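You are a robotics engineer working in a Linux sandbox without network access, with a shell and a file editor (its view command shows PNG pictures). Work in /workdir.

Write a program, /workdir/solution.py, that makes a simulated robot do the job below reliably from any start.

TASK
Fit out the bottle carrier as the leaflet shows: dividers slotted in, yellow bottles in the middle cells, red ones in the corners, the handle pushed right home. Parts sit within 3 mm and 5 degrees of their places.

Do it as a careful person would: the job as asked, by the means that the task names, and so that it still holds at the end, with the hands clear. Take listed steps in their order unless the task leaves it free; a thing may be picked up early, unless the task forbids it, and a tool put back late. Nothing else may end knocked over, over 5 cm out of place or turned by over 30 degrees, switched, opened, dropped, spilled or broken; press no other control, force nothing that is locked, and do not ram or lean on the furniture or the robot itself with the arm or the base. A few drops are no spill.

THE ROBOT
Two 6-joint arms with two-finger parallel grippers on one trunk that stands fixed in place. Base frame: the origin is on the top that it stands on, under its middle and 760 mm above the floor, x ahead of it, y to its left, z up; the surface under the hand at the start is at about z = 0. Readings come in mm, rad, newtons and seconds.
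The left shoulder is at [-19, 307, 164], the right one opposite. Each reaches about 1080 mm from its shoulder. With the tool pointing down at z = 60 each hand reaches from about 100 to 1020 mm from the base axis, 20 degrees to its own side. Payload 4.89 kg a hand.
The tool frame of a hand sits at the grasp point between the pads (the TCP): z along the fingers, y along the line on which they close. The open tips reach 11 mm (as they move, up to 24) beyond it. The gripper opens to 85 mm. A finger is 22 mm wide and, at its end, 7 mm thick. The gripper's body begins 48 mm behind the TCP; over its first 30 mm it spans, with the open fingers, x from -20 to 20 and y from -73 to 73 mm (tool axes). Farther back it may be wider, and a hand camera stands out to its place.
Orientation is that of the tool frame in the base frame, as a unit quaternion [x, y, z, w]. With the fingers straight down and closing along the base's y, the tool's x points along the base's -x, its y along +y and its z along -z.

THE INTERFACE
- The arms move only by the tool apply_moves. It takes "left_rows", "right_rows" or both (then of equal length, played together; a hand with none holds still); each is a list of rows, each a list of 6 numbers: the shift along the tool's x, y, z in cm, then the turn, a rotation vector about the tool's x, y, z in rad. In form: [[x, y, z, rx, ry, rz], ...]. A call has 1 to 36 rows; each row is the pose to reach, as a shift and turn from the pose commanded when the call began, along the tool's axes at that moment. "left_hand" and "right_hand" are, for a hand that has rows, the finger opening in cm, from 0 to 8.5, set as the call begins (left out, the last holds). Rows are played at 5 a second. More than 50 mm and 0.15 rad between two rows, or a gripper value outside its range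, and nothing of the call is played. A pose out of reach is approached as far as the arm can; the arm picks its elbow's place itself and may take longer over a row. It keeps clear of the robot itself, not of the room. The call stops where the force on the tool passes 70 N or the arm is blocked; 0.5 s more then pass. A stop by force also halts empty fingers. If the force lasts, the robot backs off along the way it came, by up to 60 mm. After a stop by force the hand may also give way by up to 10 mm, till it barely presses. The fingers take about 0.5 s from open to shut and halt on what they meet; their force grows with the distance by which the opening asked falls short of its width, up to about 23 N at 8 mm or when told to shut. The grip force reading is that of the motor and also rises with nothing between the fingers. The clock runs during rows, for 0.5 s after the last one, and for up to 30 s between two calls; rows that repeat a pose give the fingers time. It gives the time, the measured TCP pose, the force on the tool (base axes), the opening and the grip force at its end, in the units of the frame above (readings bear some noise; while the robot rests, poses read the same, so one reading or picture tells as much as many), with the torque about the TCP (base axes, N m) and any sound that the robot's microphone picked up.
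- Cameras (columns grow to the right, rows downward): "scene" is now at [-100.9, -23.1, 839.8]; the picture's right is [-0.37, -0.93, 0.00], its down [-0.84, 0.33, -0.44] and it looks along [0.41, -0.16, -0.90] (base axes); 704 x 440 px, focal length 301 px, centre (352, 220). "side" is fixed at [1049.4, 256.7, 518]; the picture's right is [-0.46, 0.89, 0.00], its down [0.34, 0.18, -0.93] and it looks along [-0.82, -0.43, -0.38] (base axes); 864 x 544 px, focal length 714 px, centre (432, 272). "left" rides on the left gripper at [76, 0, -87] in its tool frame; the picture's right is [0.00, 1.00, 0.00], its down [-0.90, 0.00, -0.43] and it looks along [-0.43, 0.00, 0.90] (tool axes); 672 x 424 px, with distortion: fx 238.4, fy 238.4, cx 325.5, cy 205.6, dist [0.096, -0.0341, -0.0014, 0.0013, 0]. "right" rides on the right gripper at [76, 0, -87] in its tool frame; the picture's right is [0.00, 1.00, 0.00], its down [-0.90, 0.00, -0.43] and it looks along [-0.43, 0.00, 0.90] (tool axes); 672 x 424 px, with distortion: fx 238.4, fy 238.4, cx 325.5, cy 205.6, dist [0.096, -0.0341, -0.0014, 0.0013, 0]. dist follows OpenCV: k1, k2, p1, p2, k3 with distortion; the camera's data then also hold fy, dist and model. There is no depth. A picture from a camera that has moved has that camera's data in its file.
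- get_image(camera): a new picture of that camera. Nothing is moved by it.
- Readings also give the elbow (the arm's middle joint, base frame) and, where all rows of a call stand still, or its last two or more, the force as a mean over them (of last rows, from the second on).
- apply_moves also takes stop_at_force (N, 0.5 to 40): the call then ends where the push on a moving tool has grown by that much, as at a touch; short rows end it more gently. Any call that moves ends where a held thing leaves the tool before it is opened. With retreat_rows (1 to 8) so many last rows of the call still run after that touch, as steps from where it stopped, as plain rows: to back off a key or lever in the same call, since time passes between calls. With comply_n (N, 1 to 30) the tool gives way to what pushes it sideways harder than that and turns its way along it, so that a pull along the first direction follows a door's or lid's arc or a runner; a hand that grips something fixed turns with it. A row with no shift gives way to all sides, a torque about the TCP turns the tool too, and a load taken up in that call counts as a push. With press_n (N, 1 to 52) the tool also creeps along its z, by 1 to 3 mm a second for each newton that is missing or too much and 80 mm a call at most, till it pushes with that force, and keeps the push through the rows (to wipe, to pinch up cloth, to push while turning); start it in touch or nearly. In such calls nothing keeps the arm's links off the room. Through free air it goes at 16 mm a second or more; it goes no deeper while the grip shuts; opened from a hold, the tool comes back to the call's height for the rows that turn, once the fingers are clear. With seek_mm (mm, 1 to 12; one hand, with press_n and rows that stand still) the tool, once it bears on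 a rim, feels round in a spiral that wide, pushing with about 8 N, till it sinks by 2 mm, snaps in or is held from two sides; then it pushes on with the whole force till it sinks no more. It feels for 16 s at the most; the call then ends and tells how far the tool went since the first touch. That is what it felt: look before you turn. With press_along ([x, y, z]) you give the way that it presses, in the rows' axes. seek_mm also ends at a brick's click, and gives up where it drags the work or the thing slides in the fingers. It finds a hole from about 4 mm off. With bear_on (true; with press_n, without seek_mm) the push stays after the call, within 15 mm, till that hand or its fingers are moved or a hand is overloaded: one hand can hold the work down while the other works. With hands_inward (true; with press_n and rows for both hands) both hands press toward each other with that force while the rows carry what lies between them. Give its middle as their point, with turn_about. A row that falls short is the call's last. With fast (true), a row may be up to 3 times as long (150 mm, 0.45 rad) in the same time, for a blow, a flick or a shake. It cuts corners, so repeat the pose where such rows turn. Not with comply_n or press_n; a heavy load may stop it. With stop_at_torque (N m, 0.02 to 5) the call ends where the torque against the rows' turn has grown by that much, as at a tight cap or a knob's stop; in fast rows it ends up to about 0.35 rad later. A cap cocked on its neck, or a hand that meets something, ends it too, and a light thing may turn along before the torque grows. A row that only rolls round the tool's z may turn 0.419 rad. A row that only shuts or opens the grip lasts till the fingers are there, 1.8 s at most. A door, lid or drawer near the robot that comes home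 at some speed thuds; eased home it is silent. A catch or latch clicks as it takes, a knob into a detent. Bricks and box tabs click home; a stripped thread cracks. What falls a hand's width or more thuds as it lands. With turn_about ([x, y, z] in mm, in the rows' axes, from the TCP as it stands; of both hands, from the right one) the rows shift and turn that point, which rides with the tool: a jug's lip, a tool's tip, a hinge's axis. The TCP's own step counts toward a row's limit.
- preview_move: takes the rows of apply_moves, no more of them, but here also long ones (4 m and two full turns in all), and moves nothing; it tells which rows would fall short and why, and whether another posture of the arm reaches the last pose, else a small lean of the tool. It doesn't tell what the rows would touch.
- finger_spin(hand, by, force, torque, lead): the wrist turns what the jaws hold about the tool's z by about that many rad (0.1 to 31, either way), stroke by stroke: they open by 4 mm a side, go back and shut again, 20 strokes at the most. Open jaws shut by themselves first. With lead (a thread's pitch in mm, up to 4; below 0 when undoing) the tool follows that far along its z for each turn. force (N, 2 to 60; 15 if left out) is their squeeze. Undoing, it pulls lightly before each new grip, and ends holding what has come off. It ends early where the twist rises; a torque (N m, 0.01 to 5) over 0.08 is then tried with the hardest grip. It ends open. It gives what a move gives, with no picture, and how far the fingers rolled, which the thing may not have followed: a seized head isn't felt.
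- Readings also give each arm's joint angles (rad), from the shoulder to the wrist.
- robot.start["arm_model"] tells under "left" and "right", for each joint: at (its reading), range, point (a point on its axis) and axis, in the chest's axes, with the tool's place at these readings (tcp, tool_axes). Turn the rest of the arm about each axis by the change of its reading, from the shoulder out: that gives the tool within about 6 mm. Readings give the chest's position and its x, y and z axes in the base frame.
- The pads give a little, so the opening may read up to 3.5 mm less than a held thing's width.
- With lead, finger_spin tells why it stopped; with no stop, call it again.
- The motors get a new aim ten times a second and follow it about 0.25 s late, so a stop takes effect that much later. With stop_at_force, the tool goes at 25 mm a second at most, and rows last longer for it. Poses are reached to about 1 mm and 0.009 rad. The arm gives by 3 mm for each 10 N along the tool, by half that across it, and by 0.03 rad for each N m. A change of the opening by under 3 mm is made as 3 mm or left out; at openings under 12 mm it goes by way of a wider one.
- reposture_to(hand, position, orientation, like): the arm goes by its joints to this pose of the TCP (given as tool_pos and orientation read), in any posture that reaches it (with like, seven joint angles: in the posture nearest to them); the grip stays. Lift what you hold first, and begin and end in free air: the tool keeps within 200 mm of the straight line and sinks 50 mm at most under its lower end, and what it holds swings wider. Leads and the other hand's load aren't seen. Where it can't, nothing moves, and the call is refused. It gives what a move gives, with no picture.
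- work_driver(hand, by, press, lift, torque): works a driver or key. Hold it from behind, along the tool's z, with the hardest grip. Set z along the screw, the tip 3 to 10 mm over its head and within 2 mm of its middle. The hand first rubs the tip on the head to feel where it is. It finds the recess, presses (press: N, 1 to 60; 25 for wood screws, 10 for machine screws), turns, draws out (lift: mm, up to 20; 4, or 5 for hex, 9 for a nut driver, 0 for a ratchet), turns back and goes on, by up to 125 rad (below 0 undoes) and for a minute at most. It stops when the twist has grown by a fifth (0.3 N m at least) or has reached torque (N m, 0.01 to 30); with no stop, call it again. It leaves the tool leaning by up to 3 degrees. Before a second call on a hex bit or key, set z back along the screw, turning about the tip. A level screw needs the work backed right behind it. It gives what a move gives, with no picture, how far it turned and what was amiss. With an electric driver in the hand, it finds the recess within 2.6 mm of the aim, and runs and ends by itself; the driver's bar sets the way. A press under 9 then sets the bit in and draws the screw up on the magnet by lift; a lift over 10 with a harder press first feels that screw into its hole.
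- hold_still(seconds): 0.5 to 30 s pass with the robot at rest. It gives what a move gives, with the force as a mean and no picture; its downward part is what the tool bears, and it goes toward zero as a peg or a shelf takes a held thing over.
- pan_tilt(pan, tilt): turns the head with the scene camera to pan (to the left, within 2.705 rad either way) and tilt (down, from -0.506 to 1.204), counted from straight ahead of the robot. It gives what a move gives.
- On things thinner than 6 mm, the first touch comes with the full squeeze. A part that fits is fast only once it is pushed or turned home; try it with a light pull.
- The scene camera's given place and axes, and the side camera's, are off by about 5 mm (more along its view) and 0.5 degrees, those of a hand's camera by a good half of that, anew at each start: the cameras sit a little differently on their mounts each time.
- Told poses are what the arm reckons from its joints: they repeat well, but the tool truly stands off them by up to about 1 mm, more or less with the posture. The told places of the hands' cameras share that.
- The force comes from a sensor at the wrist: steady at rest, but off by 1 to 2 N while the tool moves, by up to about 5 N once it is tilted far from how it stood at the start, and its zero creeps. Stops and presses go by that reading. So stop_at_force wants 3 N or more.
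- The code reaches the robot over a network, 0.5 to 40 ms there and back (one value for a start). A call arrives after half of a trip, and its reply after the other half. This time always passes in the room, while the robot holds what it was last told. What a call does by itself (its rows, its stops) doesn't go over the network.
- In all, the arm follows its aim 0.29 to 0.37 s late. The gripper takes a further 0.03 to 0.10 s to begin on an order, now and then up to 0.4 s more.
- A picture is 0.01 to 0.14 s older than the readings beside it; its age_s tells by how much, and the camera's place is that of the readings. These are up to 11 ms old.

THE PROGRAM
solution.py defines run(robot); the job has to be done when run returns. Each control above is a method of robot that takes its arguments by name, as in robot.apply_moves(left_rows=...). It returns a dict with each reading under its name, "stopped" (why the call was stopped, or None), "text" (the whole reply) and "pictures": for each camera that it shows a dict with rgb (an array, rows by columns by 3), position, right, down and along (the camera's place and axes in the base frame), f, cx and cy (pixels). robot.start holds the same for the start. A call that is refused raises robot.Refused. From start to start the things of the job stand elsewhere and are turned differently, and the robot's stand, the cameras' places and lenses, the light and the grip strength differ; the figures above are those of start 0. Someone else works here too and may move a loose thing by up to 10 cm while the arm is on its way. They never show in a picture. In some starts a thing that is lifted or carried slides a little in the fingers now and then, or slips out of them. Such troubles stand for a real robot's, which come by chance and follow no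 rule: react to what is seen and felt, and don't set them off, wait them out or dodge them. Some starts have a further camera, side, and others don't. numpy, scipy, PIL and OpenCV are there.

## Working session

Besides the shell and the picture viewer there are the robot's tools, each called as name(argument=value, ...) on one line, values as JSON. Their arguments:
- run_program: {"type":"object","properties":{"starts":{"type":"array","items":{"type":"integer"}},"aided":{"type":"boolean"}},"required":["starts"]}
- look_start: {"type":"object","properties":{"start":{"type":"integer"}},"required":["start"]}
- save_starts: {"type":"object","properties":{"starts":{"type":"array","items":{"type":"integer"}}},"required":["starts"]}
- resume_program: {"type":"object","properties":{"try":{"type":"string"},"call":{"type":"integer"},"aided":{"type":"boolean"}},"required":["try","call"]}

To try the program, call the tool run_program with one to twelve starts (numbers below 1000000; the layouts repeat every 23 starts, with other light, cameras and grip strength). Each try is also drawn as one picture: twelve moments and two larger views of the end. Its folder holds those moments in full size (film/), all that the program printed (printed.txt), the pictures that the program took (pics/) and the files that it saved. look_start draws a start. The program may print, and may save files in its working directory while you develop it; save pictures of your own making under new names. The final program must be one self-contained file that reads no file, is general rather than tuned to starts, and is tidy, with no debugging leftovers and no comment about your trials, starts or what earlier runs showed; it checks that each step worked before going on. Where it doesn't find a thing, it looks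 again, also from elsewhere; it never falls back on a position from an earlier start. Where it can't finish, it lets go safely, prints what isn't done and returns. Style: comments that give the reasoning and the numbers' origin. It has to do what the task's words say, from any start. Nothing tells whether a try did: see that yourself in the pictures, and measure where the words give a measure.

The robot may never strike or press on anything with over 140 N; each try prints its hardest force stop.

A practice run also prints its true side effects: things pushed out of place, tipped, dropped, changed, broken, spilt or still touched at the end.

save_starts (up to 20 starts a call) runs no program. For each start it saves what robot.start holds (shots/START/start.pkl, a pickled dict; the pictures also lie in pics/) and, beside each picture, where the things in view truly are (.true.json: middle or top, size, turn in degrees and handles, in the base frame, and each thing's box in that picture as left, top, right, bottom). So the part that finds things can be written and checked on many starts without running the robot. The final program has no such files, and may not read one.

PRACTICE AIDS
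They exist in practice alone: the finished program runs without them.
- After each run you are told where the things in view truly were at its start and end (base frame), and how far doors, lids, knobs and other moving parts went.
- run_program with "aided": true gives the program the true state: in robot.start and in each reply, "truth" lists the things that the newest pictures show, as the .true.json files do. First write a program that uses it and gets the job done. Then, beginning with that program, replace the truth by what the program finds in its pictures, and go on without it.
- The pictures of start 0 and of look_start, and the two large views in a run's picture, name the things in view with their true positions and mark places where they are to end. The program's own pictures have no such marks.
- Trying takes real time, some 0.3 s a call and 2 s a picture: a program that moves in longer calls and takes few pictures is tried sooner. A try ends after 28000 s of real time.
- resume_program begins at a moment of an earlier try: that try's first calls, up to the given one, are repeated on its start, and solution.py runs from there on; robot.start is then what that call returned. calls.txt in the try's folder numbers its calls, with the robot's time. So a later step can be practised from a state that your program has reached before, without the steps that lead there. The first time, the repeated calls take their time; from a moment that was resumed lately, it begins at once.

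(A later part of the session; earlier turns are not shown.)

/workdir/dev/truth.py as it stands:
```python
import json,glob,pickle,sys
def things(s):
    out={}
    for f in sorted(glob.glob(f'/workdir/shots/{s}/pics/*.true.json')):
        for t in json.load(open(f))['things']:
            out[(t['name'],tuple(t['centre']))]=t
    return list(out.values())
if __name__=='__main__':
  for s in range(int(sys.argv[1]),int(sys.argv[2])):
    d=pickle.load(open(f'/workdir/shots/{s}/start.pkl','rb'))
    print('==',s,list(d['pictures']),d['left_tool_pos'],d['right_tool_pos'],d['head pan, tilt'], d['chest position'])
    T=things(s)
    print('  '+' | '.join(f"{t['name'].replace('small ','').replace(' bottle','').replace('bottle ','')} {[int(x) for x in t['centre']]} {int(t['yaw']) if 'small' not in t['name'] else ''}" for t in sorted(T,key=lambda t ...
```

View /workdir/dev/m.png

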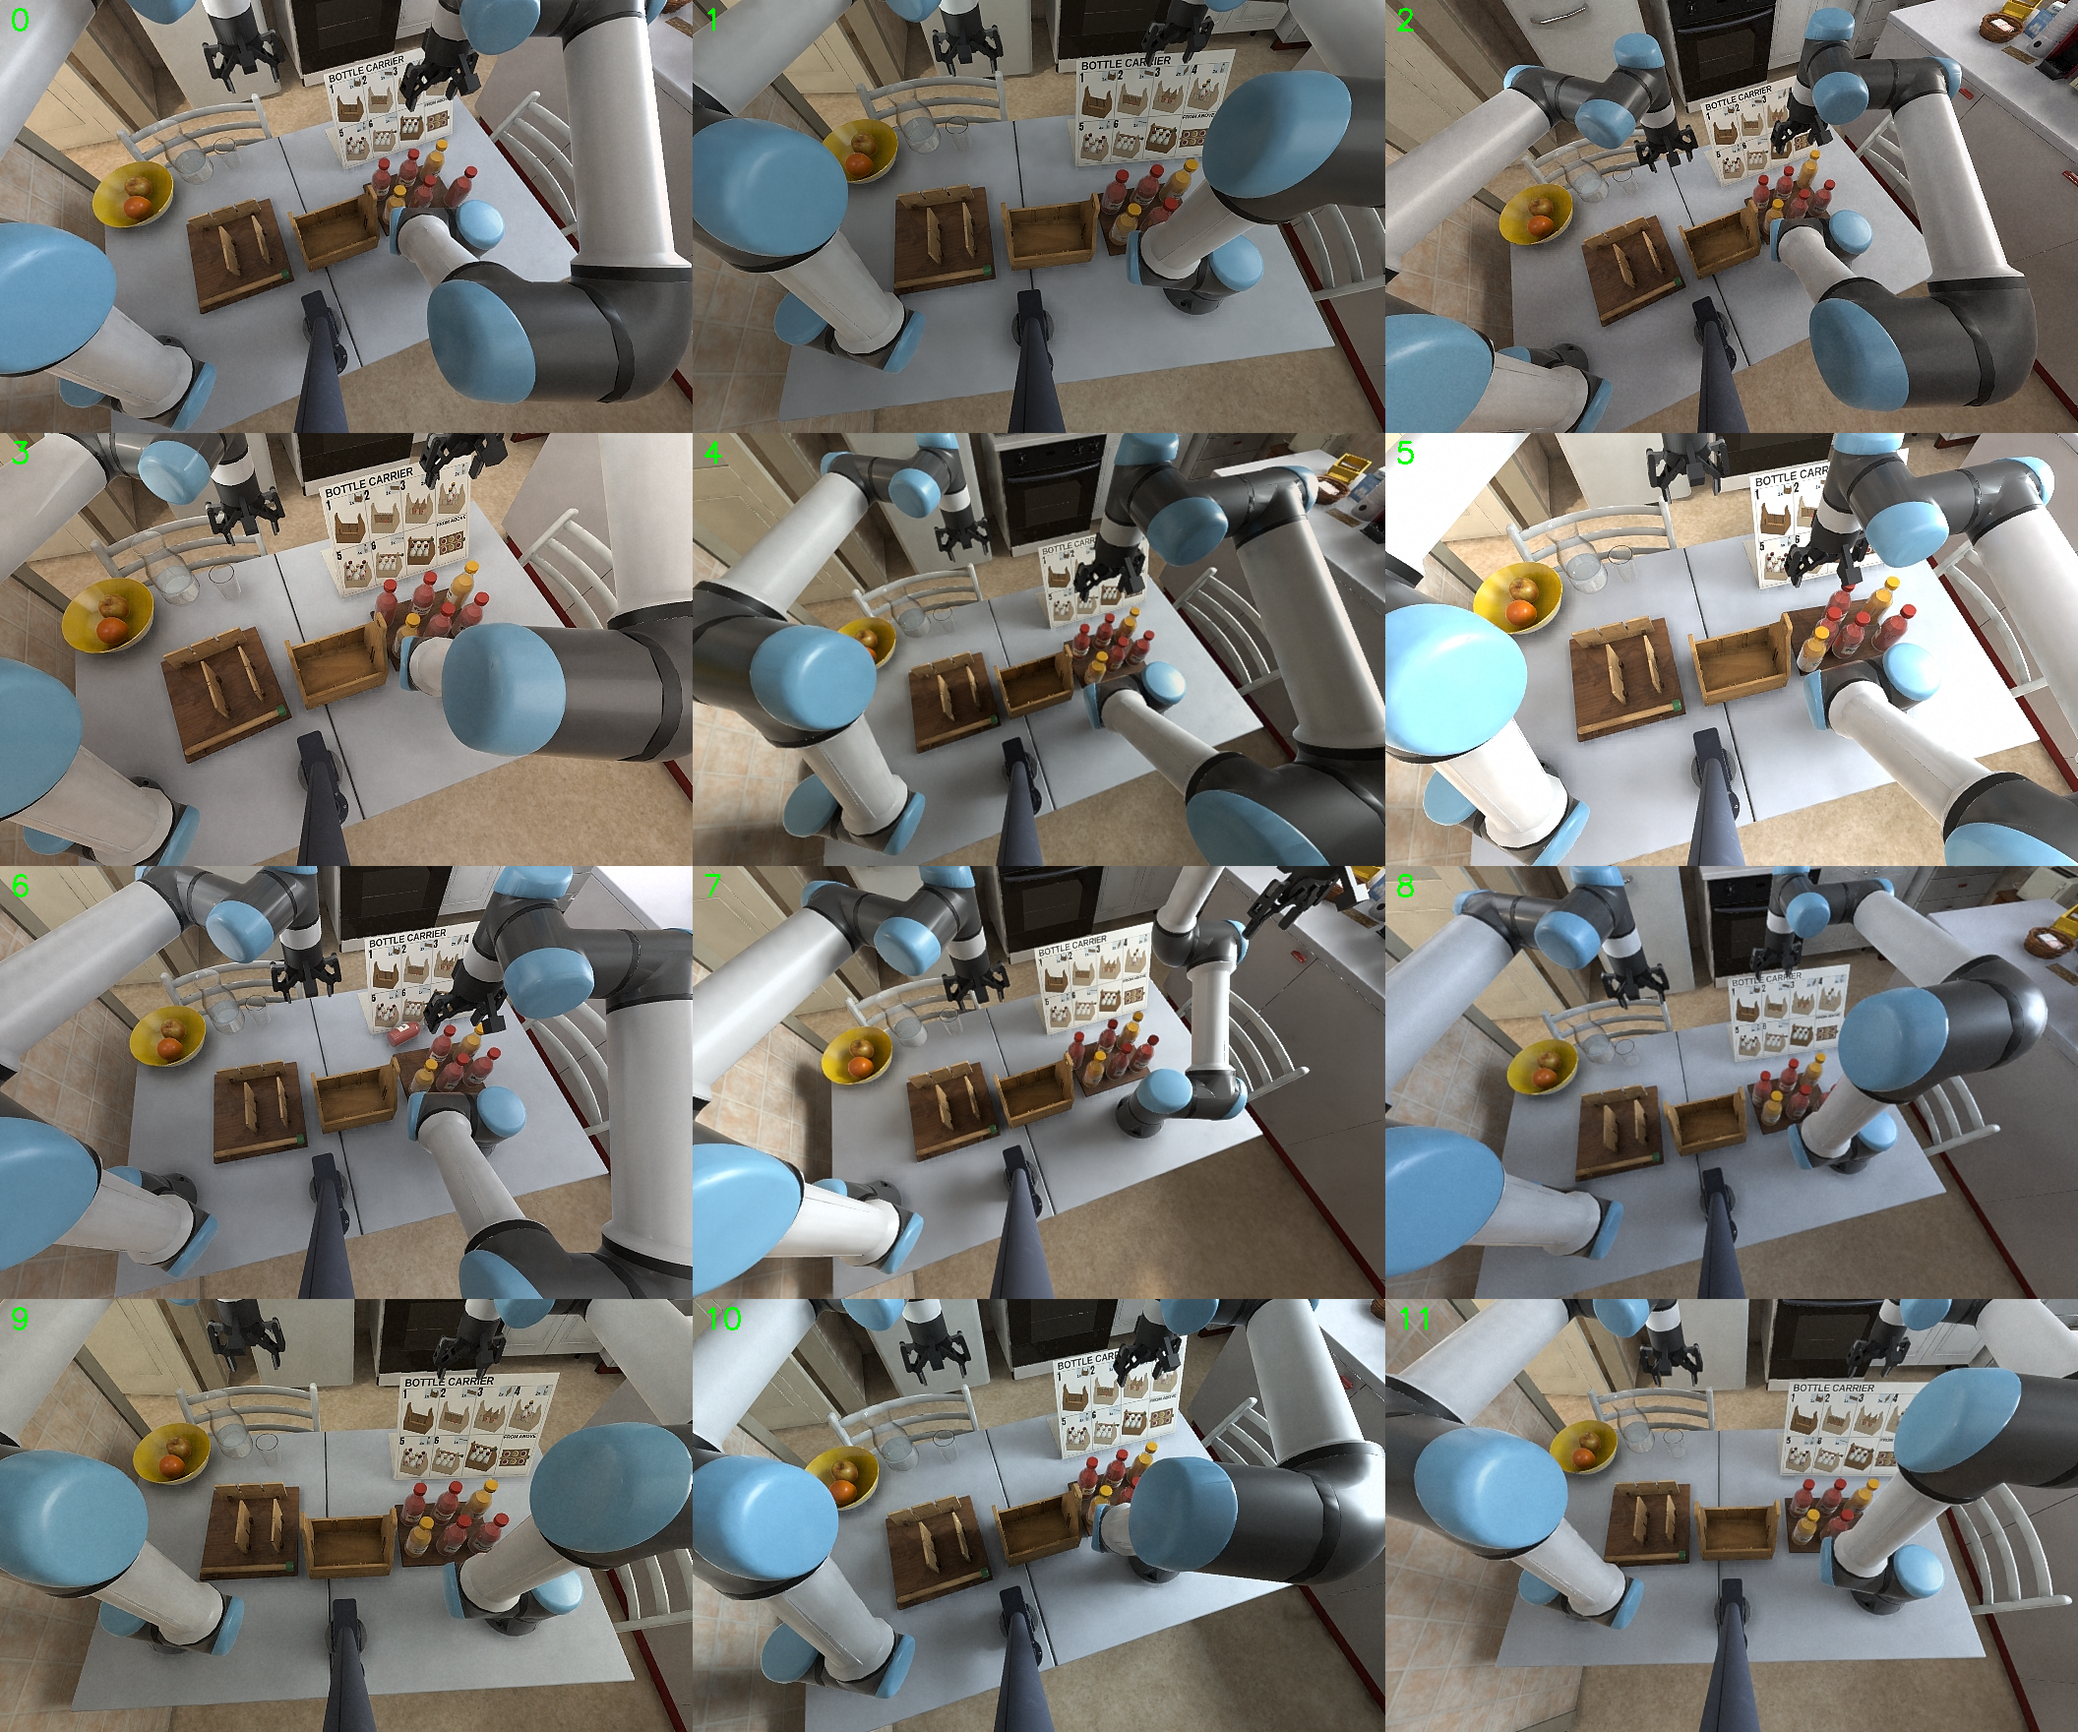

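```bash
cd /workdir; python3 - <<'E'
import pickle,numpy as np,cv2,sys
sys.path.insert(0,'dev')
from truth import things
for s in range(40):
    d=pickle.load(open(f'shots/{s}/start.pkl','rb'))
    T=things(s)
    ly=[(t['name'],t['centre'],t['yaw'],t['tilt']) for t in T if 'small' in t['name'] and (t['tilt']>1)]
    print(s,'side' in d['pictures'],np.round(d['left_joint angles'],2),np.round(d['right_joint angles'],2),d['right_orientation'],ly, round(d['pictures']['scene']['f']), round(d['pictures']['left']['f']),d['pictures']['left']['rgb'].shape)
ims=[]
for s in [6,15,7,9]:
    d=pickle.load(open(f'shots/{s}/start.pkl','rb'))
    im=d['pictures']['side']['rgb'][:,:,::-1].copy()
    cv2.putText(im,str(s),(10,30),0,1,(0,255,0),2)
    ims.append(cv2.resize(im,(864,544)))
cv2.imwrite('dev/m.png',np.vstack([np.hstack(ims[i*2:i*2+2]) for i in range(2)]))
E
```

```text
0 True [0.61 0.27 0.   1.14 1.41 1.57 0.61] [-0.37 -0.67  0.    1.9   1.23  1.57 -0.37] [-0.001, 1.0, 0.0, 0.002] [] 301 238 (424, 672, 3)
1 True [0.39 0.24 0.   1.4  1.64 1.57 0.39] [-0.23 -0.05  0.    1.75  1.7   1.57 -0.23] [0.0, 1.0, 0.0, 0.001] [] 328 238 (424, 672, 3)
2 True [0.74 0.16 0.   1.52 1.69 1.57 0.74] [-0.37 -0.72  0.    2.11  1.39  1.57 -0.36] [0.0, 1.0, 0.0, 0.0] [] 273 238 (424, 672, 3)
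3 True [0.59 0.23 0.   1.46 1.69 1.57 0.59] [-0.4  -0.46  0.    1.79  1.34  1.57 -0.4 ] [0.0, 1.0, 0.0, 0.0] [] 349 238 (424, 672, 3)
4 True [0.54 0.41 0.   1.12 1.53 1.57 0.54] [-0.05 -0.71  0.    1.88  1.18  1.57 -0.05] [0.0, 1.0, 0.0, 0.0] [] 268 238 (424, 672, 3)
5 True [0.68 0.34 0.   1.12 1.46 1.57 0.68] [ 0.01 -0.73  0.    2.16  1.43  1.57  0.01] [0.0, 1.0, 0.0, 0.0] [] 355 238 (424, 672, 3)
6 True [0.72 0.14 0.   1.48 1.62 1.57 0.72] [-0.22 -0.87  0.    2.03  1.16  1.57 -0.22] [0.0, 1.0, 0.0, 0.0] [('small red bottle', [436.0, -365.0, 28.0], -162.0, 90)] 300 238 (424, 672, 3)
7 True [0.71 0.13 0.   1.46 1.6  1.57 0.71] [ 2.77 -1.15  0.    1.26  0.12  1.57  2.78] [0.004, 1.0, 0.001, -0.002] [] 271 238 (424, 672, 3)
8 True [0.43 0.04 0.   1.52 1.55 1.57 0.43] [-0.02  0.01  0.    1.68  1.69  1.57 -0.02] [0.0, 1.0, 0.0, 0.001] [] 271 238 (424, 672, 3)
9 True [0.23 0.06 0.   1.44 1.5  1.57 0.23] [-0.03 -0.03  0.    1.67  1.64  1.57 -0.03] [0.001, 1.0, 0.0, 0.001] [] 329 238 (424, 672, 3)
10 True [0.47 0.33 0.   1.24 1.56 1.57 0.47] [-0.42 -0.38  0.    1.92  1.55  1.57 -0.42] [0.0, 1.0, -0.001, 0.001] [] 310 238 (424, 672, 3)
11 True [0.29 0.13 0.   1.49 1.62 1.57 0.29] [-0.21  0.1   0.    1.61  1.72  1.57 -0.21] [0.0, 1.0, 0.0, 0.0] [] 286 238 (424, 672, 3)
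12 True [0.35 0.19 0.   1.47 1.66 1.57 0.35] [-0.09 -0.03  0.    1.69  1.66  1.57 -0.09] [0.001, 1.0, 0.0, -0.001] [] 328 238 (424, 672, 3)
13 True [0.55 0.18 0.   1.27 1.46 1.57 0.55] [-0.18 -0.84  0.    2.01  1.17  1.57 -0.18] [-0.001, 1.0, 0.0, 0.0] [] 300 238 (424, 672, 3)
14 True [0.37 0.22 0.   1.22 1.44 1.57 0.37] [-0.19 -0.21  0.    1.82  1.61  1.57 -0.19] [0.0, 1.0, -0.001, 0.0] [] 340 238 (424, 672, 3)
15 True [0.43 0.28 0.   1.27 1.55 1.57 0.43] [-0.03 -0.44  0.    2.12  1.67  1.57 -0.03] [0.0, 1.0, 0.0, -0.001] [('small red bottle', [364.0, -137.0, 28.0], 139.0, 90)] 343 238 (424, 672, 3)
16 True [0.44 0.06 0.   1.39 1.45 1.57 0.44] [-0.34 -0.43  0.    1.84  1.41  1.57 -0.34] [0.0, 1.0, -0.001, -0.001] [] 306 238 (424, 672, 3)
17 True [0.61 0.26 0.   1.43 1.69 1.57 0.61] [-0.23 -0.82  0.    1.9   1.08  1.57 -0.22] [0.001, 1.0, 0.0, -0.002] [] 345 238 (424, 672, 3)
18 True [0.3  0.14 0.   1.4  1.54 1.57 0.3 ] [-0.12  0.1   0.    1.39  1.49  1.57 -0.12] [0.0, 1.0, 0.002, 0.001] [] 296 238 (424, 672, 3)
19 True [0.3  0.14 0.   1.46 1.6  1.57 0.3 ] [-0.09 -0.11  0.    1.61  1.5   1.57 -0.09] [0.001, 1.0, 0.0, -0.001] [] 315 238 (424, 672, 3)
20 True [0.68 0.35 0.   1.09 1.43 1.57 0.68] [ 0.03 -0.7   0.    2.12  1.42  1.57  0.03] [0.0, 1.0, 0.0, 0.0] [] 275 238 (424, 672, 3)
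21 True [0.73 0.15 0.   1.48 1.63 1.57 0.73] [-0.26 -0.62  0.    1.97  1.35  1.57 -0.26] [0.0, 1.0, 0.0, 0.0] [] 319 238 (424, 672, 3)
22 True [0.72 0.14 0.   1.42 1.56 1.57 0.72] [-0.42 -0.49  0.    1.88  1.39  1.57 -0.43] [0.0, 1.0, 0.0, 0.0] [] 312 238 (424, 672, 3)
23 True [0.69 0.1  0.   1.42 1.52 1.57 0.69] [-0.34 -0.69  0.    2.04  1.35  1.57 -0.34] [0.0, 1.0, 0.0, 0.0] [] 314 238 (424, 672, 3)
24 True [0.35 0.19 0.   1.41 1.6  1.57 0.35] [-0.41  0.    0.    1.68  1.69  1.57 -0.41] [-0.001, 1.0, 0.0, 0.001] [] 357 238 (424, 672, 3)
25 True [0.7  0.11 0.   1.41 1.52 1.57 0.7 ] [-0.32 -0.43  0.    2.02  1.6   1.57 -0.32] [0.0, 1.0, 0.0, 0.0] [] 323 238 (424, 672, 3)
26 True [0.46 0.32 0.   1.24 1.56 1.57 0.46] [-0.37 -0.47  0.    2.04  1.58  1.57 -0.37] [0.002, 1.0, 0.0, 0.0] [] 267 238 (424, 672, 3)
27 True [0.68 0.34 0.   1.08 1.42 1.57 0.67] [-0.22 -0.6   0.    1.97  1.38  1.57 -0.22] [0.0, 1.0, 0.0, 0.0] [] 360 238 (424, 672, 3)
28 True [0.53 0.4  0.   1.14 1.55 1.57 0.53] [-0.21 -0.9   0.    2.15  1.25  1.57 -0.21] [0.001, 1.0, 0.0, 0.001] [] 269 238 (424, 672, 3)
29 True [0.69 0.11 0.   1.36 1.47 1.57 0.69] [-0.42 -0.7   0.    1.94  1.23  1.57 -0.42] [0.0, 1.0, 0.001, 0.0] [('small red bottle', [436.0, -365.0, 28.0], -162.0, 90)] 300 238 (424, 672, 3)
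30 True [0.52 0.38 0.   1.19 1.58 1.57 0.52] [-0.46 -0.52  0.    2.01  1.48  1.57 -0.46] [0.001, 1.0, 0.001, -0.001] [] 271 238 (424, 672, 3)
31 True [ 0.37 -0.02  0.    1.52  1.5   1.57  0.37] [-0.06 -0.21  0.    1.68  1.47  1.57 -0.06] [-0.001, 1.0, 0.0, 0.0] [] 279 238 (424, 672, 3)
32 True [0.2  0.03 0.   1.5  1.54 1.57 0.2 ] [-0.13 -0.05  0.    1.57  1.52  1.57 -0.13] [0.001, 1.0, 0.0, 0.0] [] 346 238 (424, 672, 3)
33 True [0.55 0.42 0.   1.14 1.57 1.57 0.55] [-0.36 -0.66  0.    1.9   1.23  1.57 -0.36] [0.0, 1.0, 0.0, 0.001] [] 341 238 (424, 672, 3)
34 True [0.3  0.13 0.   1.5  1.64 1.57 0.29] [-0.3   0.05  0.    1.43  1.48  1.57 -0.3 ] [0.0, 1.0, 0.0, 0.0] [] 337 238 (424, 672, 3)
35 True [0.21 0.04 0.   1.53 1.57 1.57 0.21] [ 0.04 -0.13  0.    1.62  1.49  1.57  0.04] [0.0, 1.0, 0.0, 0.0] [] 325 238 (424, 672, 3)
36 True [0.71 0.13 0.   1.38 1.51 1.57 0.71] [-0.39 -0.46  0.    1.83  1.37  1.57 -0.39] [0.0, 1.0, 0.0, 0.0] [] 325 238 (424, 672, 3)
37 True [0.41 0.02 0.   1.46 1.48 1.57 0.41] [-0.09  0.01  0.    1.54  1.55  1.57 -0.08] [0.001, 1.0, 0.0, 0.0] [] 314 238 (424, 672, 3)
38 True [0.47 0.1  0.   1.34 1.44 1.57 0.47] [ 0.   -0.4   0.    1.77  1.37  1.57  0.  ] [0.0, 1.0, 0.0, 0.0] [('small red bottle', [364.0, -137.0, 28.0], 139.0, 90)] 349 238 (424, 672, 3)
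39 True [0.54 0.18 0.   1.26 1.44 1.57 0.54] [-0.18 -0.59  0.    2.18  1.6   1.57 -0.18] [0.0, 1.0, 0.0, 0.0] [] 266 238 (424, 672, 3)
```

View /workdir/dev/m.png

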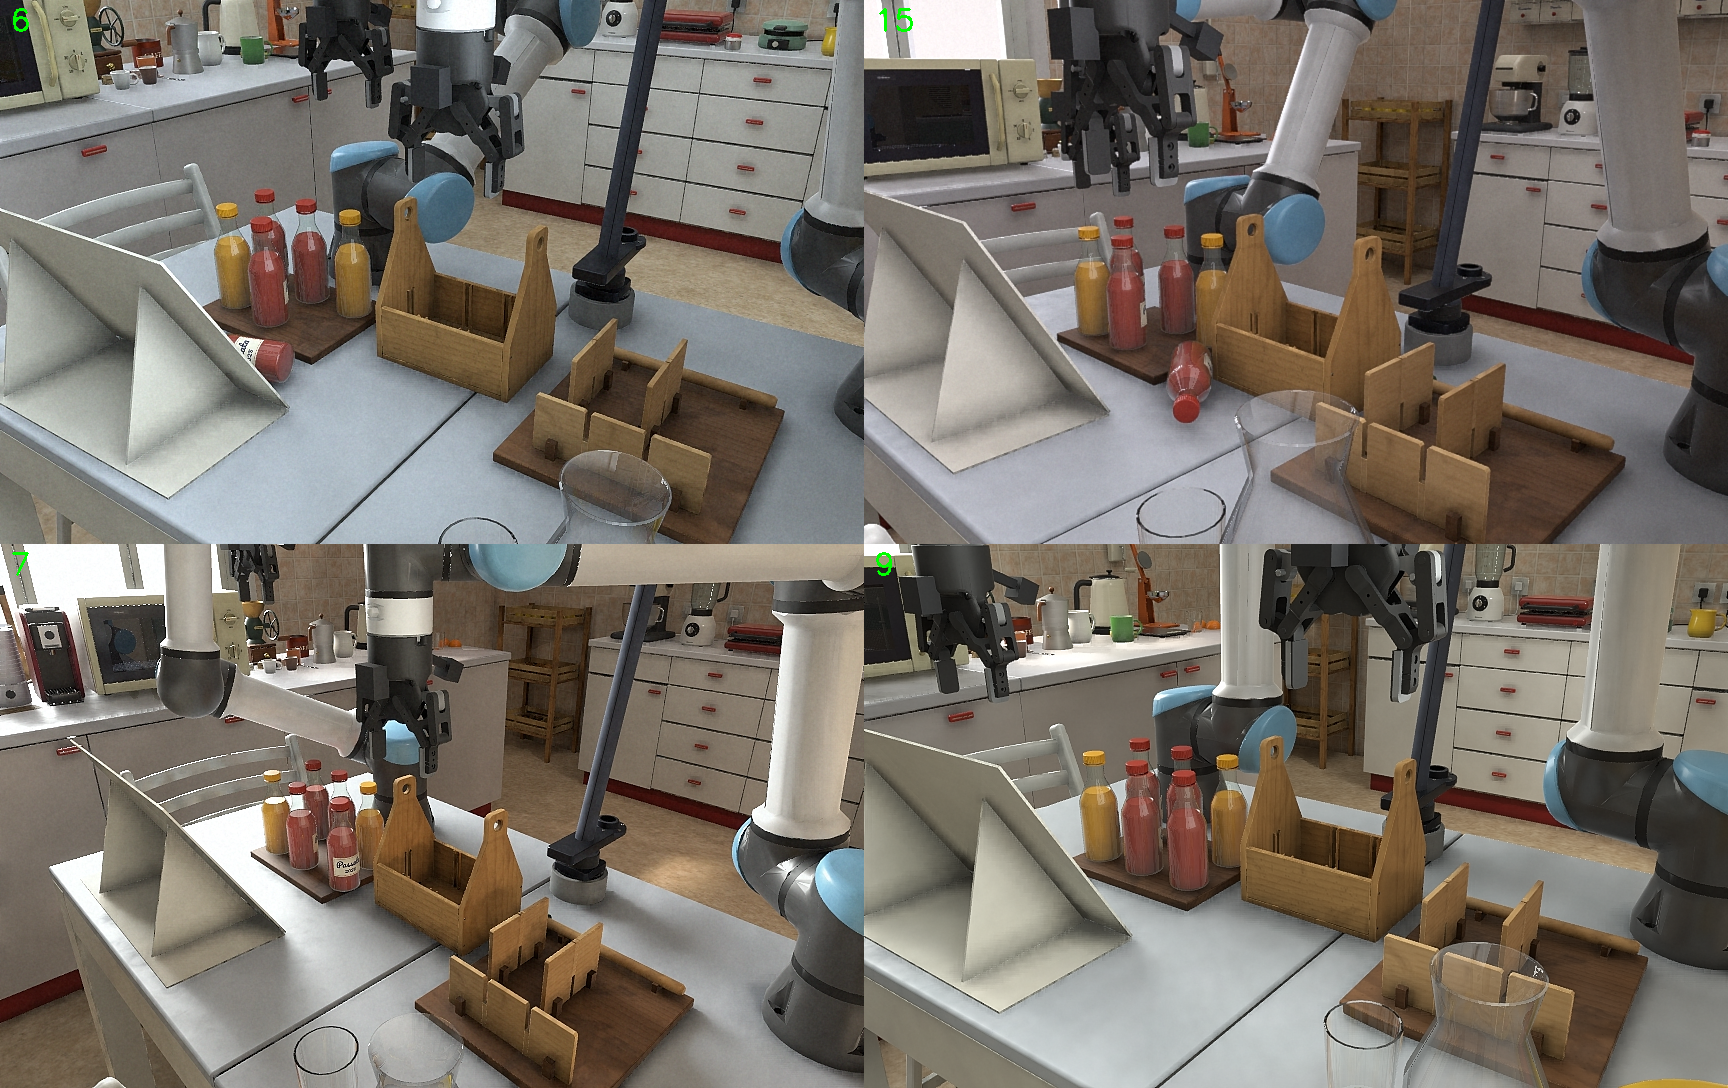

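```bash
cd /workdir; cat > dev/base0.py <<'E'
import numpy as np, pickle, cv2
from scipy.spatial.transform import Rotation as Rot, Slerp

def unit(v):
    v=np.asarray(v,float); return v/np.linalg.norm(v)
def rotv(v): return Rot.from_rotvec(v).as_matrix()
def logr(R): return Rot.from_matrix(R).as_rotvec()
def Rz(a): return rotv([0,0,a])
DOWN=np.diag([-1.,1.,-1.])
def down(yaw=0,pitch=0,roll=0):
    return Rz(np.radians(yaw))@DOWN@rotv([0,np.radians(pitch),0])@rotv([np.radians(roll),0,0])
class Bot:
    def __init__(s,robot):
        s.r=robot; s.last=robot.start; s.n=0
        s.cmd={h:s.pose(h) for h in('left','right')}
    def pose(s,h):
        return np.array(s.last[h+'_tool_pos'],float),Rot.from_quat(s.last[h+'_orientation']).as_matrix()
    def move(s,h,way,step=40,astep=0.12,grip=None,**kw):
        p0,R0=s.cmd[h]; poses=[]
        p,R=p0,R0
        for (p1,R1) in way:
            p1=np.array(p1,float); w=logr(R.T@R1)
            n=max(1,int(np.ceil(max(np.linalg.norm(p1-p)/step,np.linalg.norm(w)/astep))))
            poses+=[(p+(p1-p)*k/n,R@rotv(w*k/n)) for k in range(1,n+1)]
            p,R=p1,R1
        while poses:
            part,poses=poses[:36],poses[36:]
            p0,R0=s.cmd[h]
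            rows=[[*map(float,R0.T@(p-p0)/10),*map(float,logr(R0.T@R))] for p,R in part]
            a={h+'_rows':rows,**kw}
            if grip is not None: a[h+'_hand']=grip/10
            s.last=s.r.apply_moves(**a)
            s.cmd[h]=part[-1]
            pm,Rm=s.pose(h)
            print(h,'t',s.last['t'],'cmd',np.round(part[-1][0],1),'err',np.round(pm-part[-1][0],2),np.round(logr(Rm@part[-1][1].T),4),'F',s.last[h+'_force'],'w',s.last[h+'_width'],'q',s.last[h+'_joint angles'],s.last['stopped'],list(s.last.get('pictures',{})))
            if s.last['stopped']:
                print(s.last['text']); s.cmd[h]=s.pose(h); break
        return s.last
    def snap(s,cam,name):
        r=s.r.get_image(camera=cam)
        pic=dict(r['pictures'][cam]); 
        if cam in('left','right'):
            pic['tool']=s.pose(cam)
        pic['readings']={k:v for k,v in r.items() if k not in('pictures',)}
        pickle.dump(pic,open(f'{name}.pkl','wb'))
        return pic
E
cat dev/base0.py > solution.py; cat >> solution.py <<'E'
def run(robot):
    b=Bot(robot)
    print([a for a in dir(robot) if not a.startswith('_')])
    r=b.move('right',[((440,-383,330),down(0,0))]); print(r['text']); print(r.keys())
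    p=b.snap('right','leaf0'); print(p['readings'])
    # camera ahead of the tool (yaw 180) looks back; pitch tips the tool forward
    for i,(pos,R) in enumerate([((470,-300,260),down(0,-25)),((470,-440,260),down(0,-25)),((420,-300,230),down(0,-15)),((420,-440,230),down(0,-15))]):
        b.move('right',[(pos,R)]); b.snap('right',f'leaf{i+1}')
    b.move('right',[((480,-400,400),down(0,0))])
    views=[((330,-17,300),down(0)),((300,-17,250),down(0)),((260,-17,260),down(0,15)),((225,-17,270),down(-90,0)),((225,60,250),down(-90,0)),((225,100,220),down(-90,-30)),
      ((225,170,200),down(-90,-50)),((290,250,260),down(-90)),((290,250,260),down(0)),((230,230,170),down(0)),((230,330,170),down(0)),((230,170,140),down(0,10)),((420,253,170),down(0)),((340,253,170),down(0,-20)),((290,290,170),down(-90,-20)),((290,200,170),down(-90,0))]
    for i,(pos,R) in enumerate(views):
        b.move('left',[(pos,R)]); b.snap('left',f'v{i}')
E
```

```text
(no output)
```

run_program(starts=[9], aided=true)

```text
start 9: the program ran to its end; ended at 40 s after 43 calls; force stops 0; side effects: none; picture: runs/004_start9/film.png
truly, at the start (base frame, mm): long divider middle [410.0, 253.0, 52.0], turned -90.0 degrees; short divider middle [287.0, 263.0, 60.0], turned 0.0 degrees; short divider middle [287.0, 173.0, 60.0], turned 0.0 degrees; carrier handle middle [183.0, 252.0, 31.0], turned 180.0 degrees; small red bottle middle [317.0, -287.0, 97.0], turned -107.0 degrees; small yellow bottle middle [317.0, -375.0, 97.0], turned -90.0 degrees; small red bottle middle [317.0, -199.0, 97.0], turned -73.0 degrees; small red bottle middle [223.0, -375.0, 97.0], turned -107.0 degrees; small yellow bottle middle [223.0, -199.0, 97.0], turned -90.0 degrees; small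 red bottle middle [223.0, -287.0, 97.0], turned -73.0 degrees; bottle carrier leaflet middle [549.0, -383.0, 133.0], turned -91.0 degrees; water carafe middle [610.0, 328.0, 105.0], turned 180.0 degrees; glass middle [558.0, 212.0, 45.0], turned 167.0 degrees; bottle board middle [270.0, -287.0, 7.0], turned -90.0 degrees; divider board middle [305.0, 253.0, 19.0], turned -90.0 degrees
truly, at the end (base frame, mm): long divider middle [410.0, 253.0, 52.0], turned -90.0 degrees; short divider middle [287.0, 263.0, 60.0], turned 0.0 degrees; short divider middle [287.0, 173.0, 60.0], turned 0.0 degrees; carrier handle middle [183.0, 252.0, 31.0], turned 180.0 degrees; small red bottle middle [317.0, -287.0, 97.0], turned -107.0 degrees; small yellow bottle middle [317.0, -375.0, 97.0], turned -90.0 degrees; small red bottle middle [317.0, -199.0, 97.0], turned -73.0 degrees; small red bottle middle [223.0, -375.0, 97.0], turned -107.0 degrees; small yellow bottle middle [223.0, -199.0, 97.0], turned -90.0 degrees; small red bottle middle [223.0, -287.0, 97.0], turned -73.0 degrees; divider board middle [305.0, 253.0, 19.0], turned -90.0 degrees; bottle carrier middle [225.0, -17.0, 110.0], turned -90.0 degrees; glass middle [558.0, 212.0, 45.0], turned 167.0 degrees; bottle carrier leaflet middle [549.0, -383.0, 133.0], turned -91.0 degrees; water carafe middle [610.0, 328.0, 105.0], turned 180.0 degrees; fruit bowl middle [555.0, 503.0, 36.0], turned -180.0 degrees
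6, 0.014, 0.0, 1.676, 1.691, 1.573, 0.756] None []
left t 12.8 cmd [300. -17. 250.] err [-0.4  0.3  0. ] [0. 0. 0.] F [0.2, -0.2, 0.5] w 85.3 q [0.798, 0.0, 0.0, 1.82, 1.82, 1.571, 0.798] None []
left t 14.1 cmd [260. -17. 260.] err [-0.3 -0.4  0.6] [-0.0022 -0.0012 -0.0017] F [0.3, -0.7, 0.1] w 85.3 q [0.764, 0.021, 0.0, 1.745, 1.576, 1.391, 0.747] None []
left t 17.7 cmd [225. -17. 270.] err [ 0.  -0.5 -0.1] [ 0.     -0.0028  0.0028] F [0.3, 0.1, 0.0] w 85.3 q [0.922, -0.087, 0.0, 1.852, 1.766, 1.574, -0.646] None []
left t 18.8 cmd [225.  60. 250.] err [-0.3 -0.2  0.5] [-0.0028 -0.0028  0.0028] F [0.0, -0.3, 0.0] w 85.3 q [0.798, -0.267, 0.0, 2.047, 1.785, 1.571, -0.77] None []
left t 20.5 cmd [225. 100. 220.] err [ 0.5 -0.1  0.2] [ 0.     -0.0007 -0.0027] F [0.7, 0.1, -0.1] w 85.3 q [0.333, -0.653, 0.0, 2.456, 1.99, 1.079, -1.194] None []
left t 21.9 cmd [225. 170. 200.] err [ 0.3  0.  -0.2] [-0.0021 -0.0058  0.0043] F [0.8, -0.2, -0.5] w 85.3 q [-0.492, -1.031, 0.0, 2.546, 1.007, 0.826, -2.265] None []
left t 24.2 cmd [290. 250. 260.] err [-0.4  0.  -0.2] [-0.0042 -0.0014 -0.    ] F [-0.1, -0.3, -0.1] w 85.3 q [0.145, -0.602, 0.0, 2.204, 1.606, 1.566, -1.426] None []
left t 27.7 cmd [290. 250. 260.] err [-0.4  0.2 -0.4] [ 0.004 -0.004  0.004] F [0.0, 0.1, 0.2] w 85.3 q [0.152, -0.599, 0.0, 2.204, 1.607, 1.574, 0.155] None []
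left t 29.0 cmd [230. 230. 170.] err [ 0.1  0.  -0.2] [ 0.002 -0.002  0.004] F [0.3, 0.1, 0.0] w 85.3 q [0.29, -0.677, 0.0, 2.463, 1.787, 1.573, 0.291] None []
left t 30.4 cmd [230. 330. 170.] err [ 0.  -0.8  0. ] [-0.004 -0.002  0.002] F [0.1, -0.8, -0.3] w 85.3 q [-0.286, -0.986, 0.0, 2.522, 1.538, 1.567, -0.284] None []
left t 32.1 cmd [230. 170. 140.] err [-1.1  0.3 -1. ] [ 0.006  -0.0023 -0.0005] F [0.1, 0.1, 0.1] w 85.3 q [0.452, -0.372, 0.0, 2.382, 1.852, 1.501, 0.445] None []
left t 34.0 cmd [420. 253. 170.] err [ 0.1 -0.2  0. ] [ 0.002  0.002 -0.002] F [-0.3, 0.1, 0.4] w 85.3 q [0.091, -0.187, 0.0, 2.204, 2.016, 1.573, 0.089] None []
left t 35.3 cmd [340. 253. 170.] err [ 0.2  0.4 -0.7] [ 0.0023 -0.0049 -0.0016] F [0.3, 0.4, 0.0] w 85.3 q [0.157, -0.581, 0.0, 2.564, 2.334, 1.625, 0.145] None []
left t 38.9 cmd [290. 290. 170.] err [ 0.2 -0.1  0.1] [-0.0022  0.0014 -0.0002] F [0.9, -0.5, -0.3] w 85.3 q [-0.405, -0.759, 0.0, 2.485, 1.581, 1.251, -1.998] None []
left t 40.2 cmd [290. 200. 170.] err [ 0.4 -0.2 -0.4] [ 0.0014  0.0014 -0.    ] F [0.4, 0.2, 0.5] w 85.3 q [0.328, -0.429, 0.0, 2.361, 1.929, 1.571, -1.241] None []
```

```bash
cd /workdir; ls -R runs/004_start9 | head -90; head -c 5000 runs/004_start9/printed.txt; head -20 runs/004_start9/calls.txt
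```

```text
runs/004_start9:
calls.txt
film
film.png
leaf0.pkl
leaf1.pkl
leaf2.pkl
leaf3.pkl
leaf4.pkl
pics
printed.txt
solution.py
v0.pkl
v1.pkl
v10.pkl
v11.pkl
v12.pkl
v13.pkl
v14.pkl
v15.pkl
v2.pkl
v3.pkl
v4.pkl
v5.pkl
v6.pkl
v7.pkl
v8.pkl
v9.pkl

runs/004_start9/film:
00_0s.png
01_6s.png
02_6s.png
03_12s.png
04_18s.png
05_18s.png
06_24s.png
07_24s.png
08_30s.png
09_39s.png
10_39s.png
11_40s.png

runs/004_start9/pics:
000_left.json
000_left.png
000_right.json
000_right.png
000_scene.json
000_scene.png
000_side.json
000_side.png
002_right.json
002_right.png
004_right.json
004_right.png
006_right.json
006_right.png
009_right.json
009_right.png
011_right.json
011_right.png
015_left.json
015_left.png
017_left.json
017_left.png
019_left.json
019_left.png
022_left.json
022_left.png
024_left.json
024_left.png
026_left.json
026_left.png
028_left.json
028_left.png
031_left.json
031_left.png
033_left.json
033_left.png
035_left.json
035_left.png
038_left.json
038_left.png
040_left.json
040_left.png
042_left.json
042_left.png
044_left.json
044_left.png
['Refused', 'start']
right t 1.5 cmd [ 440. -383.  330.] err [-0.2  0.1  0.3] [ 0.002 -0.004 -0.002] F [0.1, 0.0, -0.1] w 85.3 q [-0.264, -0.325, 0.0, 1.881, 1.56, 1.569, -0.262] None []
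t: 1.5
left_tool_pos: [533.6, 172.7, 374.3]
left_orientation: [0.0, 1.0, 0.0, 0.0]
left_force: [-0.5, 0.1, -0.2]
left_torque: [-0.01, -0.06, 0.01]
left_width: 85.3
left_grip_force: 0.0
left_joint angles: [0.227, 0.061, 0.0, 1.438, 1.499, 1.571, 0.227]
left_elbow: [84.0, 407.1, 588.0]
right_tool_pos: [439.8, -382.9, 330.3]
right_orientation: [0.001, 1.0, 0.001, 0.002]
right_force: [0.1, 0.0, -0.1]
right_torque: [0.01, 0.01, -0.02]
right_width: 85.3
right_grip_force: 0.0
right_joint angles: [-0.264, -0.325, 0.0, 1.881, 1.56, 1.569, -0.262]
right_elbow: [-69.0, -378.0, 566.8]
right joints allow a turn about the tool's z of: [3.316, -2.793]
chest position: [0.0, 0.1, 164.0]
chest axes: [[1.0, -0.0001, 0.0], [0.0001, 1.0, 0.0], [0.0, 0.0, 1.0]]
head pan, tilt: [-0.051, 1.091]
dict_keys(['stopped', 'text', 't', 'left_tool_pos', 'left_orientation', 'left_force', 'left_torque', 'left_width', 'left_grip_force', 'left_joint angles', 'left_elbow', 'right_tool_pos', 'right_orientation', 'right_force', 'right_torque', 'right_width', 'right_grip_force', 'right_joint angles', 'right_elbow', "right joints allow a turn about the tool's z of", 'chest position', 'chest axes', 'head pan, tilt', 'truth', 'pictures'])
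{'stopped': None, 'text': 'taken', 'taken': '', 'truth': [{'name': 'long divider', 'centre': [410.0, 253.0, 52.0], 'size': [191.0, 6.0, 75.0], 'yaw': -90.0, 'tilt': 0, 'foot_top_z': [14.0, 89.0]}, {'name': 'short divider', 'centre': [287.0, 263.0, 60.0], 'size': [125.0, 6.0, 92.0], 'yaw': 0.0, 'tilt': 0, 'foot_top_z': [14.0, 106.0]}, {'name': 'short divider', 'centre': [287.0, 173.0, 60.0], 'size': [125.0, 6.0, 92.0], 'yaw': 0.0, 'tilt': 0, 'foot_top_z': [14.0, 106.0]}, {'name': 'carrier handle', 'centre': [183.0, 252.0, 31.0], 'size': [26.0, 26.0, 242.0], 'yaw': 180.0, 'tilt': 90, 'foot_top_z': [16.0, 46.0]}, {'name': 'small red bottle', 'centre': [317.0, -287.0, 97.0], 'size': [56.0, 56.0, 165.0], 'yaw': -107.0, 'tilt': 0, 'foot_top_z': [14.0, 179.0]}, {'name': 'small yellow bottle', 'centre': [317.0, -375.0, 97.0], 'size': [56.0, 56.0, 165.0], 'yaw': -90.0, 'tilt': 0, 'foot_top_z': [14.0, 179.0]}, {'name': 'small red bottle', 'centre': [317.0, -199.0, 97.0], 'size': [56.0, 56.0, 165.0], 'yaw': -73.0, 'tilt': 0, 'foot_top_z': [14.0, 179.0]}, {'name': 'small red bottle', 'centre': [223.0, -375.0, 97.0], 'size': [56.0, 56.0, 165.0], 'yaw': -107.0, 'tilt': 0, 'foot_top_z': [14.0, 179.0]}, {'name': 'small yellow bottle', 'centre': [223.0, -199.0, 97.0], 'size': [56.0, 56.0, 165.0], 'yaw': -90.0, 'tilt': 0, 'foot_top_z': [14.0, 179.0]}, {'name': 'small red bottle', 'centre': [223.0, -287.0, 97.0], 'size': [56.0, 56.0, 165.0], 'yaw': -73.0, 'tilt': 0, 'foot_top_z': [14.0, 179.0]}, {'name': 'bottle carrier leaflet', 'centre': [549.0, -383.0, 133.0], 'size': [420.0, 193.0, 265.0], 'yaw': -91.0, 'tilt': 0, 'foot_top_z': [0.0, 265.0]}, {'name': 'water carafe', 'centre': [610.0, 328.0, 105.0], 'size': [104.0, 101.0, 211.0], 'yaw': 180.0, 'tilt': 0, 'foot_top_z': [0.0, 211.0]}, {'name':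 'glass', 'centre': [558.0, 212.0, 45.0], 'size': [68.0, 65.0, 90.0], 'yaw': 167.0, 'tilt': 0, 'foot_top_z': [0.0, 90.0]}, {'name': 'bottle board', 'centre': [270.0, -287.0, 7.0], 'size': [250.0, 190.0, 14.0], 'yaw': -90.0, 'tilt': 0, 'foot_top_z': [0.0, 14.0]}, {'name': 'divider board', 'centre': [305.0, 253.0, 19.0], 'size': [260.0, 280.0, 38.0], 'yaw': -90.0, 'tilt': 0, 'foot_top_z': [0.0, 38.0]}]}
right t 3.1 cmd [ 470. -300.  260.] err [ 0.1 -0.1  0.5] [-0.0043  0.0007  0.0011] F [0.3, -2.2, -1.2] w 85.3 q [-0.042, -0.389, 0.0, 2.269, 2.314, 1.557, -0.042] None []
right t 4.6 cmd [ 470. -440.  260.] err [-0.4  0.   0. ] [-0.0004  0.0007  0.002 ] F [0.6, -1.8, -1.7] w 85.3 q [-0.517, -0.475, 0.0, 2.304, 2.213, 1.36, -0.476] None []
right t 6.1 cmd [ 420. -300.  230.] err [-0.2 -0.3  0.5] [-0.0037 -0.0011 -0.0025] F [0.6, -1.8, -1.2] w 85.3 q [-0.044, -0.442, 0.0, 2.297, 2.117, 1.564, -0.042] None []
right t 7.7 cmd [ 420. -440.  230.] err [ 0.  -0.4  0.3] [0.002  0.0009 0.0003] F [0.4, -1.3, -0.9] w 85.3 q [-0.536, -0.524, 0.0, 2.328, 2.03, 1.436, -0.52] None []
right t 9.4 cmd [ 480. -400.  400.] err [-0.4  0.1  0. ] [-0.006 -0.004 -0.004] F [0.3, 0.0, -0.3] w 85.3 q [-0.274, -0.213, 0.0, 1.625, 1.417, 1.574, -0.272] None []
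left t 11.7 cmd [330. -17. 300.] err [-0.7  0.3  0.2] [ 0.002 -0.002  0.   ] F [0.3, 0.1, -0.6] w 85.3 q [0.756, 0.014, 0.0, 1.676, 1.691, 1.573, 0.756] None []
left t 12.8 cmd [300. -17. 250.] err [-0.4  0.3  0. ] [0. 0. 0.] F [0.2, -0.2, 0.5] w 85.3 q [0.798, 0.0, 0.0, 1.82, 1.82, 1.571, 0.798] None []
left t 14.1 cmd [260. -17. 260.] err [-0.3 -0.4  0.6] [-0.0022 -0.0012 -0.0017] F [0.3, -0.7, 0.1] w 85.3 q [0.764, 0.021, 0.0, 1.745, 1.576, 1.391, 0.747] None []
left t 17.7 cmd [225. -17. 270.] err [ 0.  -0.5 -0.1] [ 0.     -0.00281 1.5 s apply_moves
2 1.6 s get_image
3 3.1 s apply_moves
4 3.1 s get_image
5 4.6 s apply_moves
6 4.6 s get_image
7 6.1 s apply_moves
8 6.1 s get_image
9 7.7 s apply_moves
10 7.7 s get_image
11 9.4 s apply_moves
12 11.7 s apply_moves
13 11.7 s get_image
14 12.8 s apply_moves
15 12.8 s get_image
16 14.1 s apply_moves
17 14.2 s get_image
18 17.7 s apply_moves
19 17.7 s get_image
20 18.8 s apply_moves
```

```bash
cd /workdir; cat > dev/show.py <<'E'
import pickle,numpy as np,cv2,sys
def load(f): return pickle.load(open(f,'rb'))
def mont(files,cols=2,scale=1.5,out='/workdir/dev/m.png',rot=False,crop=None,gain=1):
    ims=[]
    for f in files:
        im=load(f)['rgb'][:,:,::-1].copy() if f.endswith('pkl') else cv2.imread(f)
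        if crop: im=im[crop[1]:crop[3],crop[0]:crop[2]]
        if rot: im=im[::-1,::-1]
        im=cv2.resize(im,None,fx=scale,fy=scale,interpolation=cv2.INTER_CUBIC)
        if gain!=1: im=np.clip(im.astype(float)*gain,0,255).astype(np.uint8)
        cv2.putText(im,f.split('/')[-1][:-4],(8,22),0,0.7,(0,255,0),2)
        ims.append(im)
    H=max(i.shape[0] for i in ims);W=max(i.shape[1] for i in ims)
    ims=[cv2.copyMakeBorder(i,0,H-i.shape[0],0,W-i.shape[1],0) for i in ims]
    while len(ims)%cols: ims.append(np.zeros_like(ims[0]))
    cv2.imwrite(out,np.vstack([np.hstack(ims[i:i+cols]) for i in range(0,len(ims),cols)]))
E
cd dev; python3 -c "
from show import *
mont([f'../runs/004_start9/leaf{i}.pkl' for i in (1,2,3,4)],rot=True,scale=1.45)"
```

```text
(no output)
```

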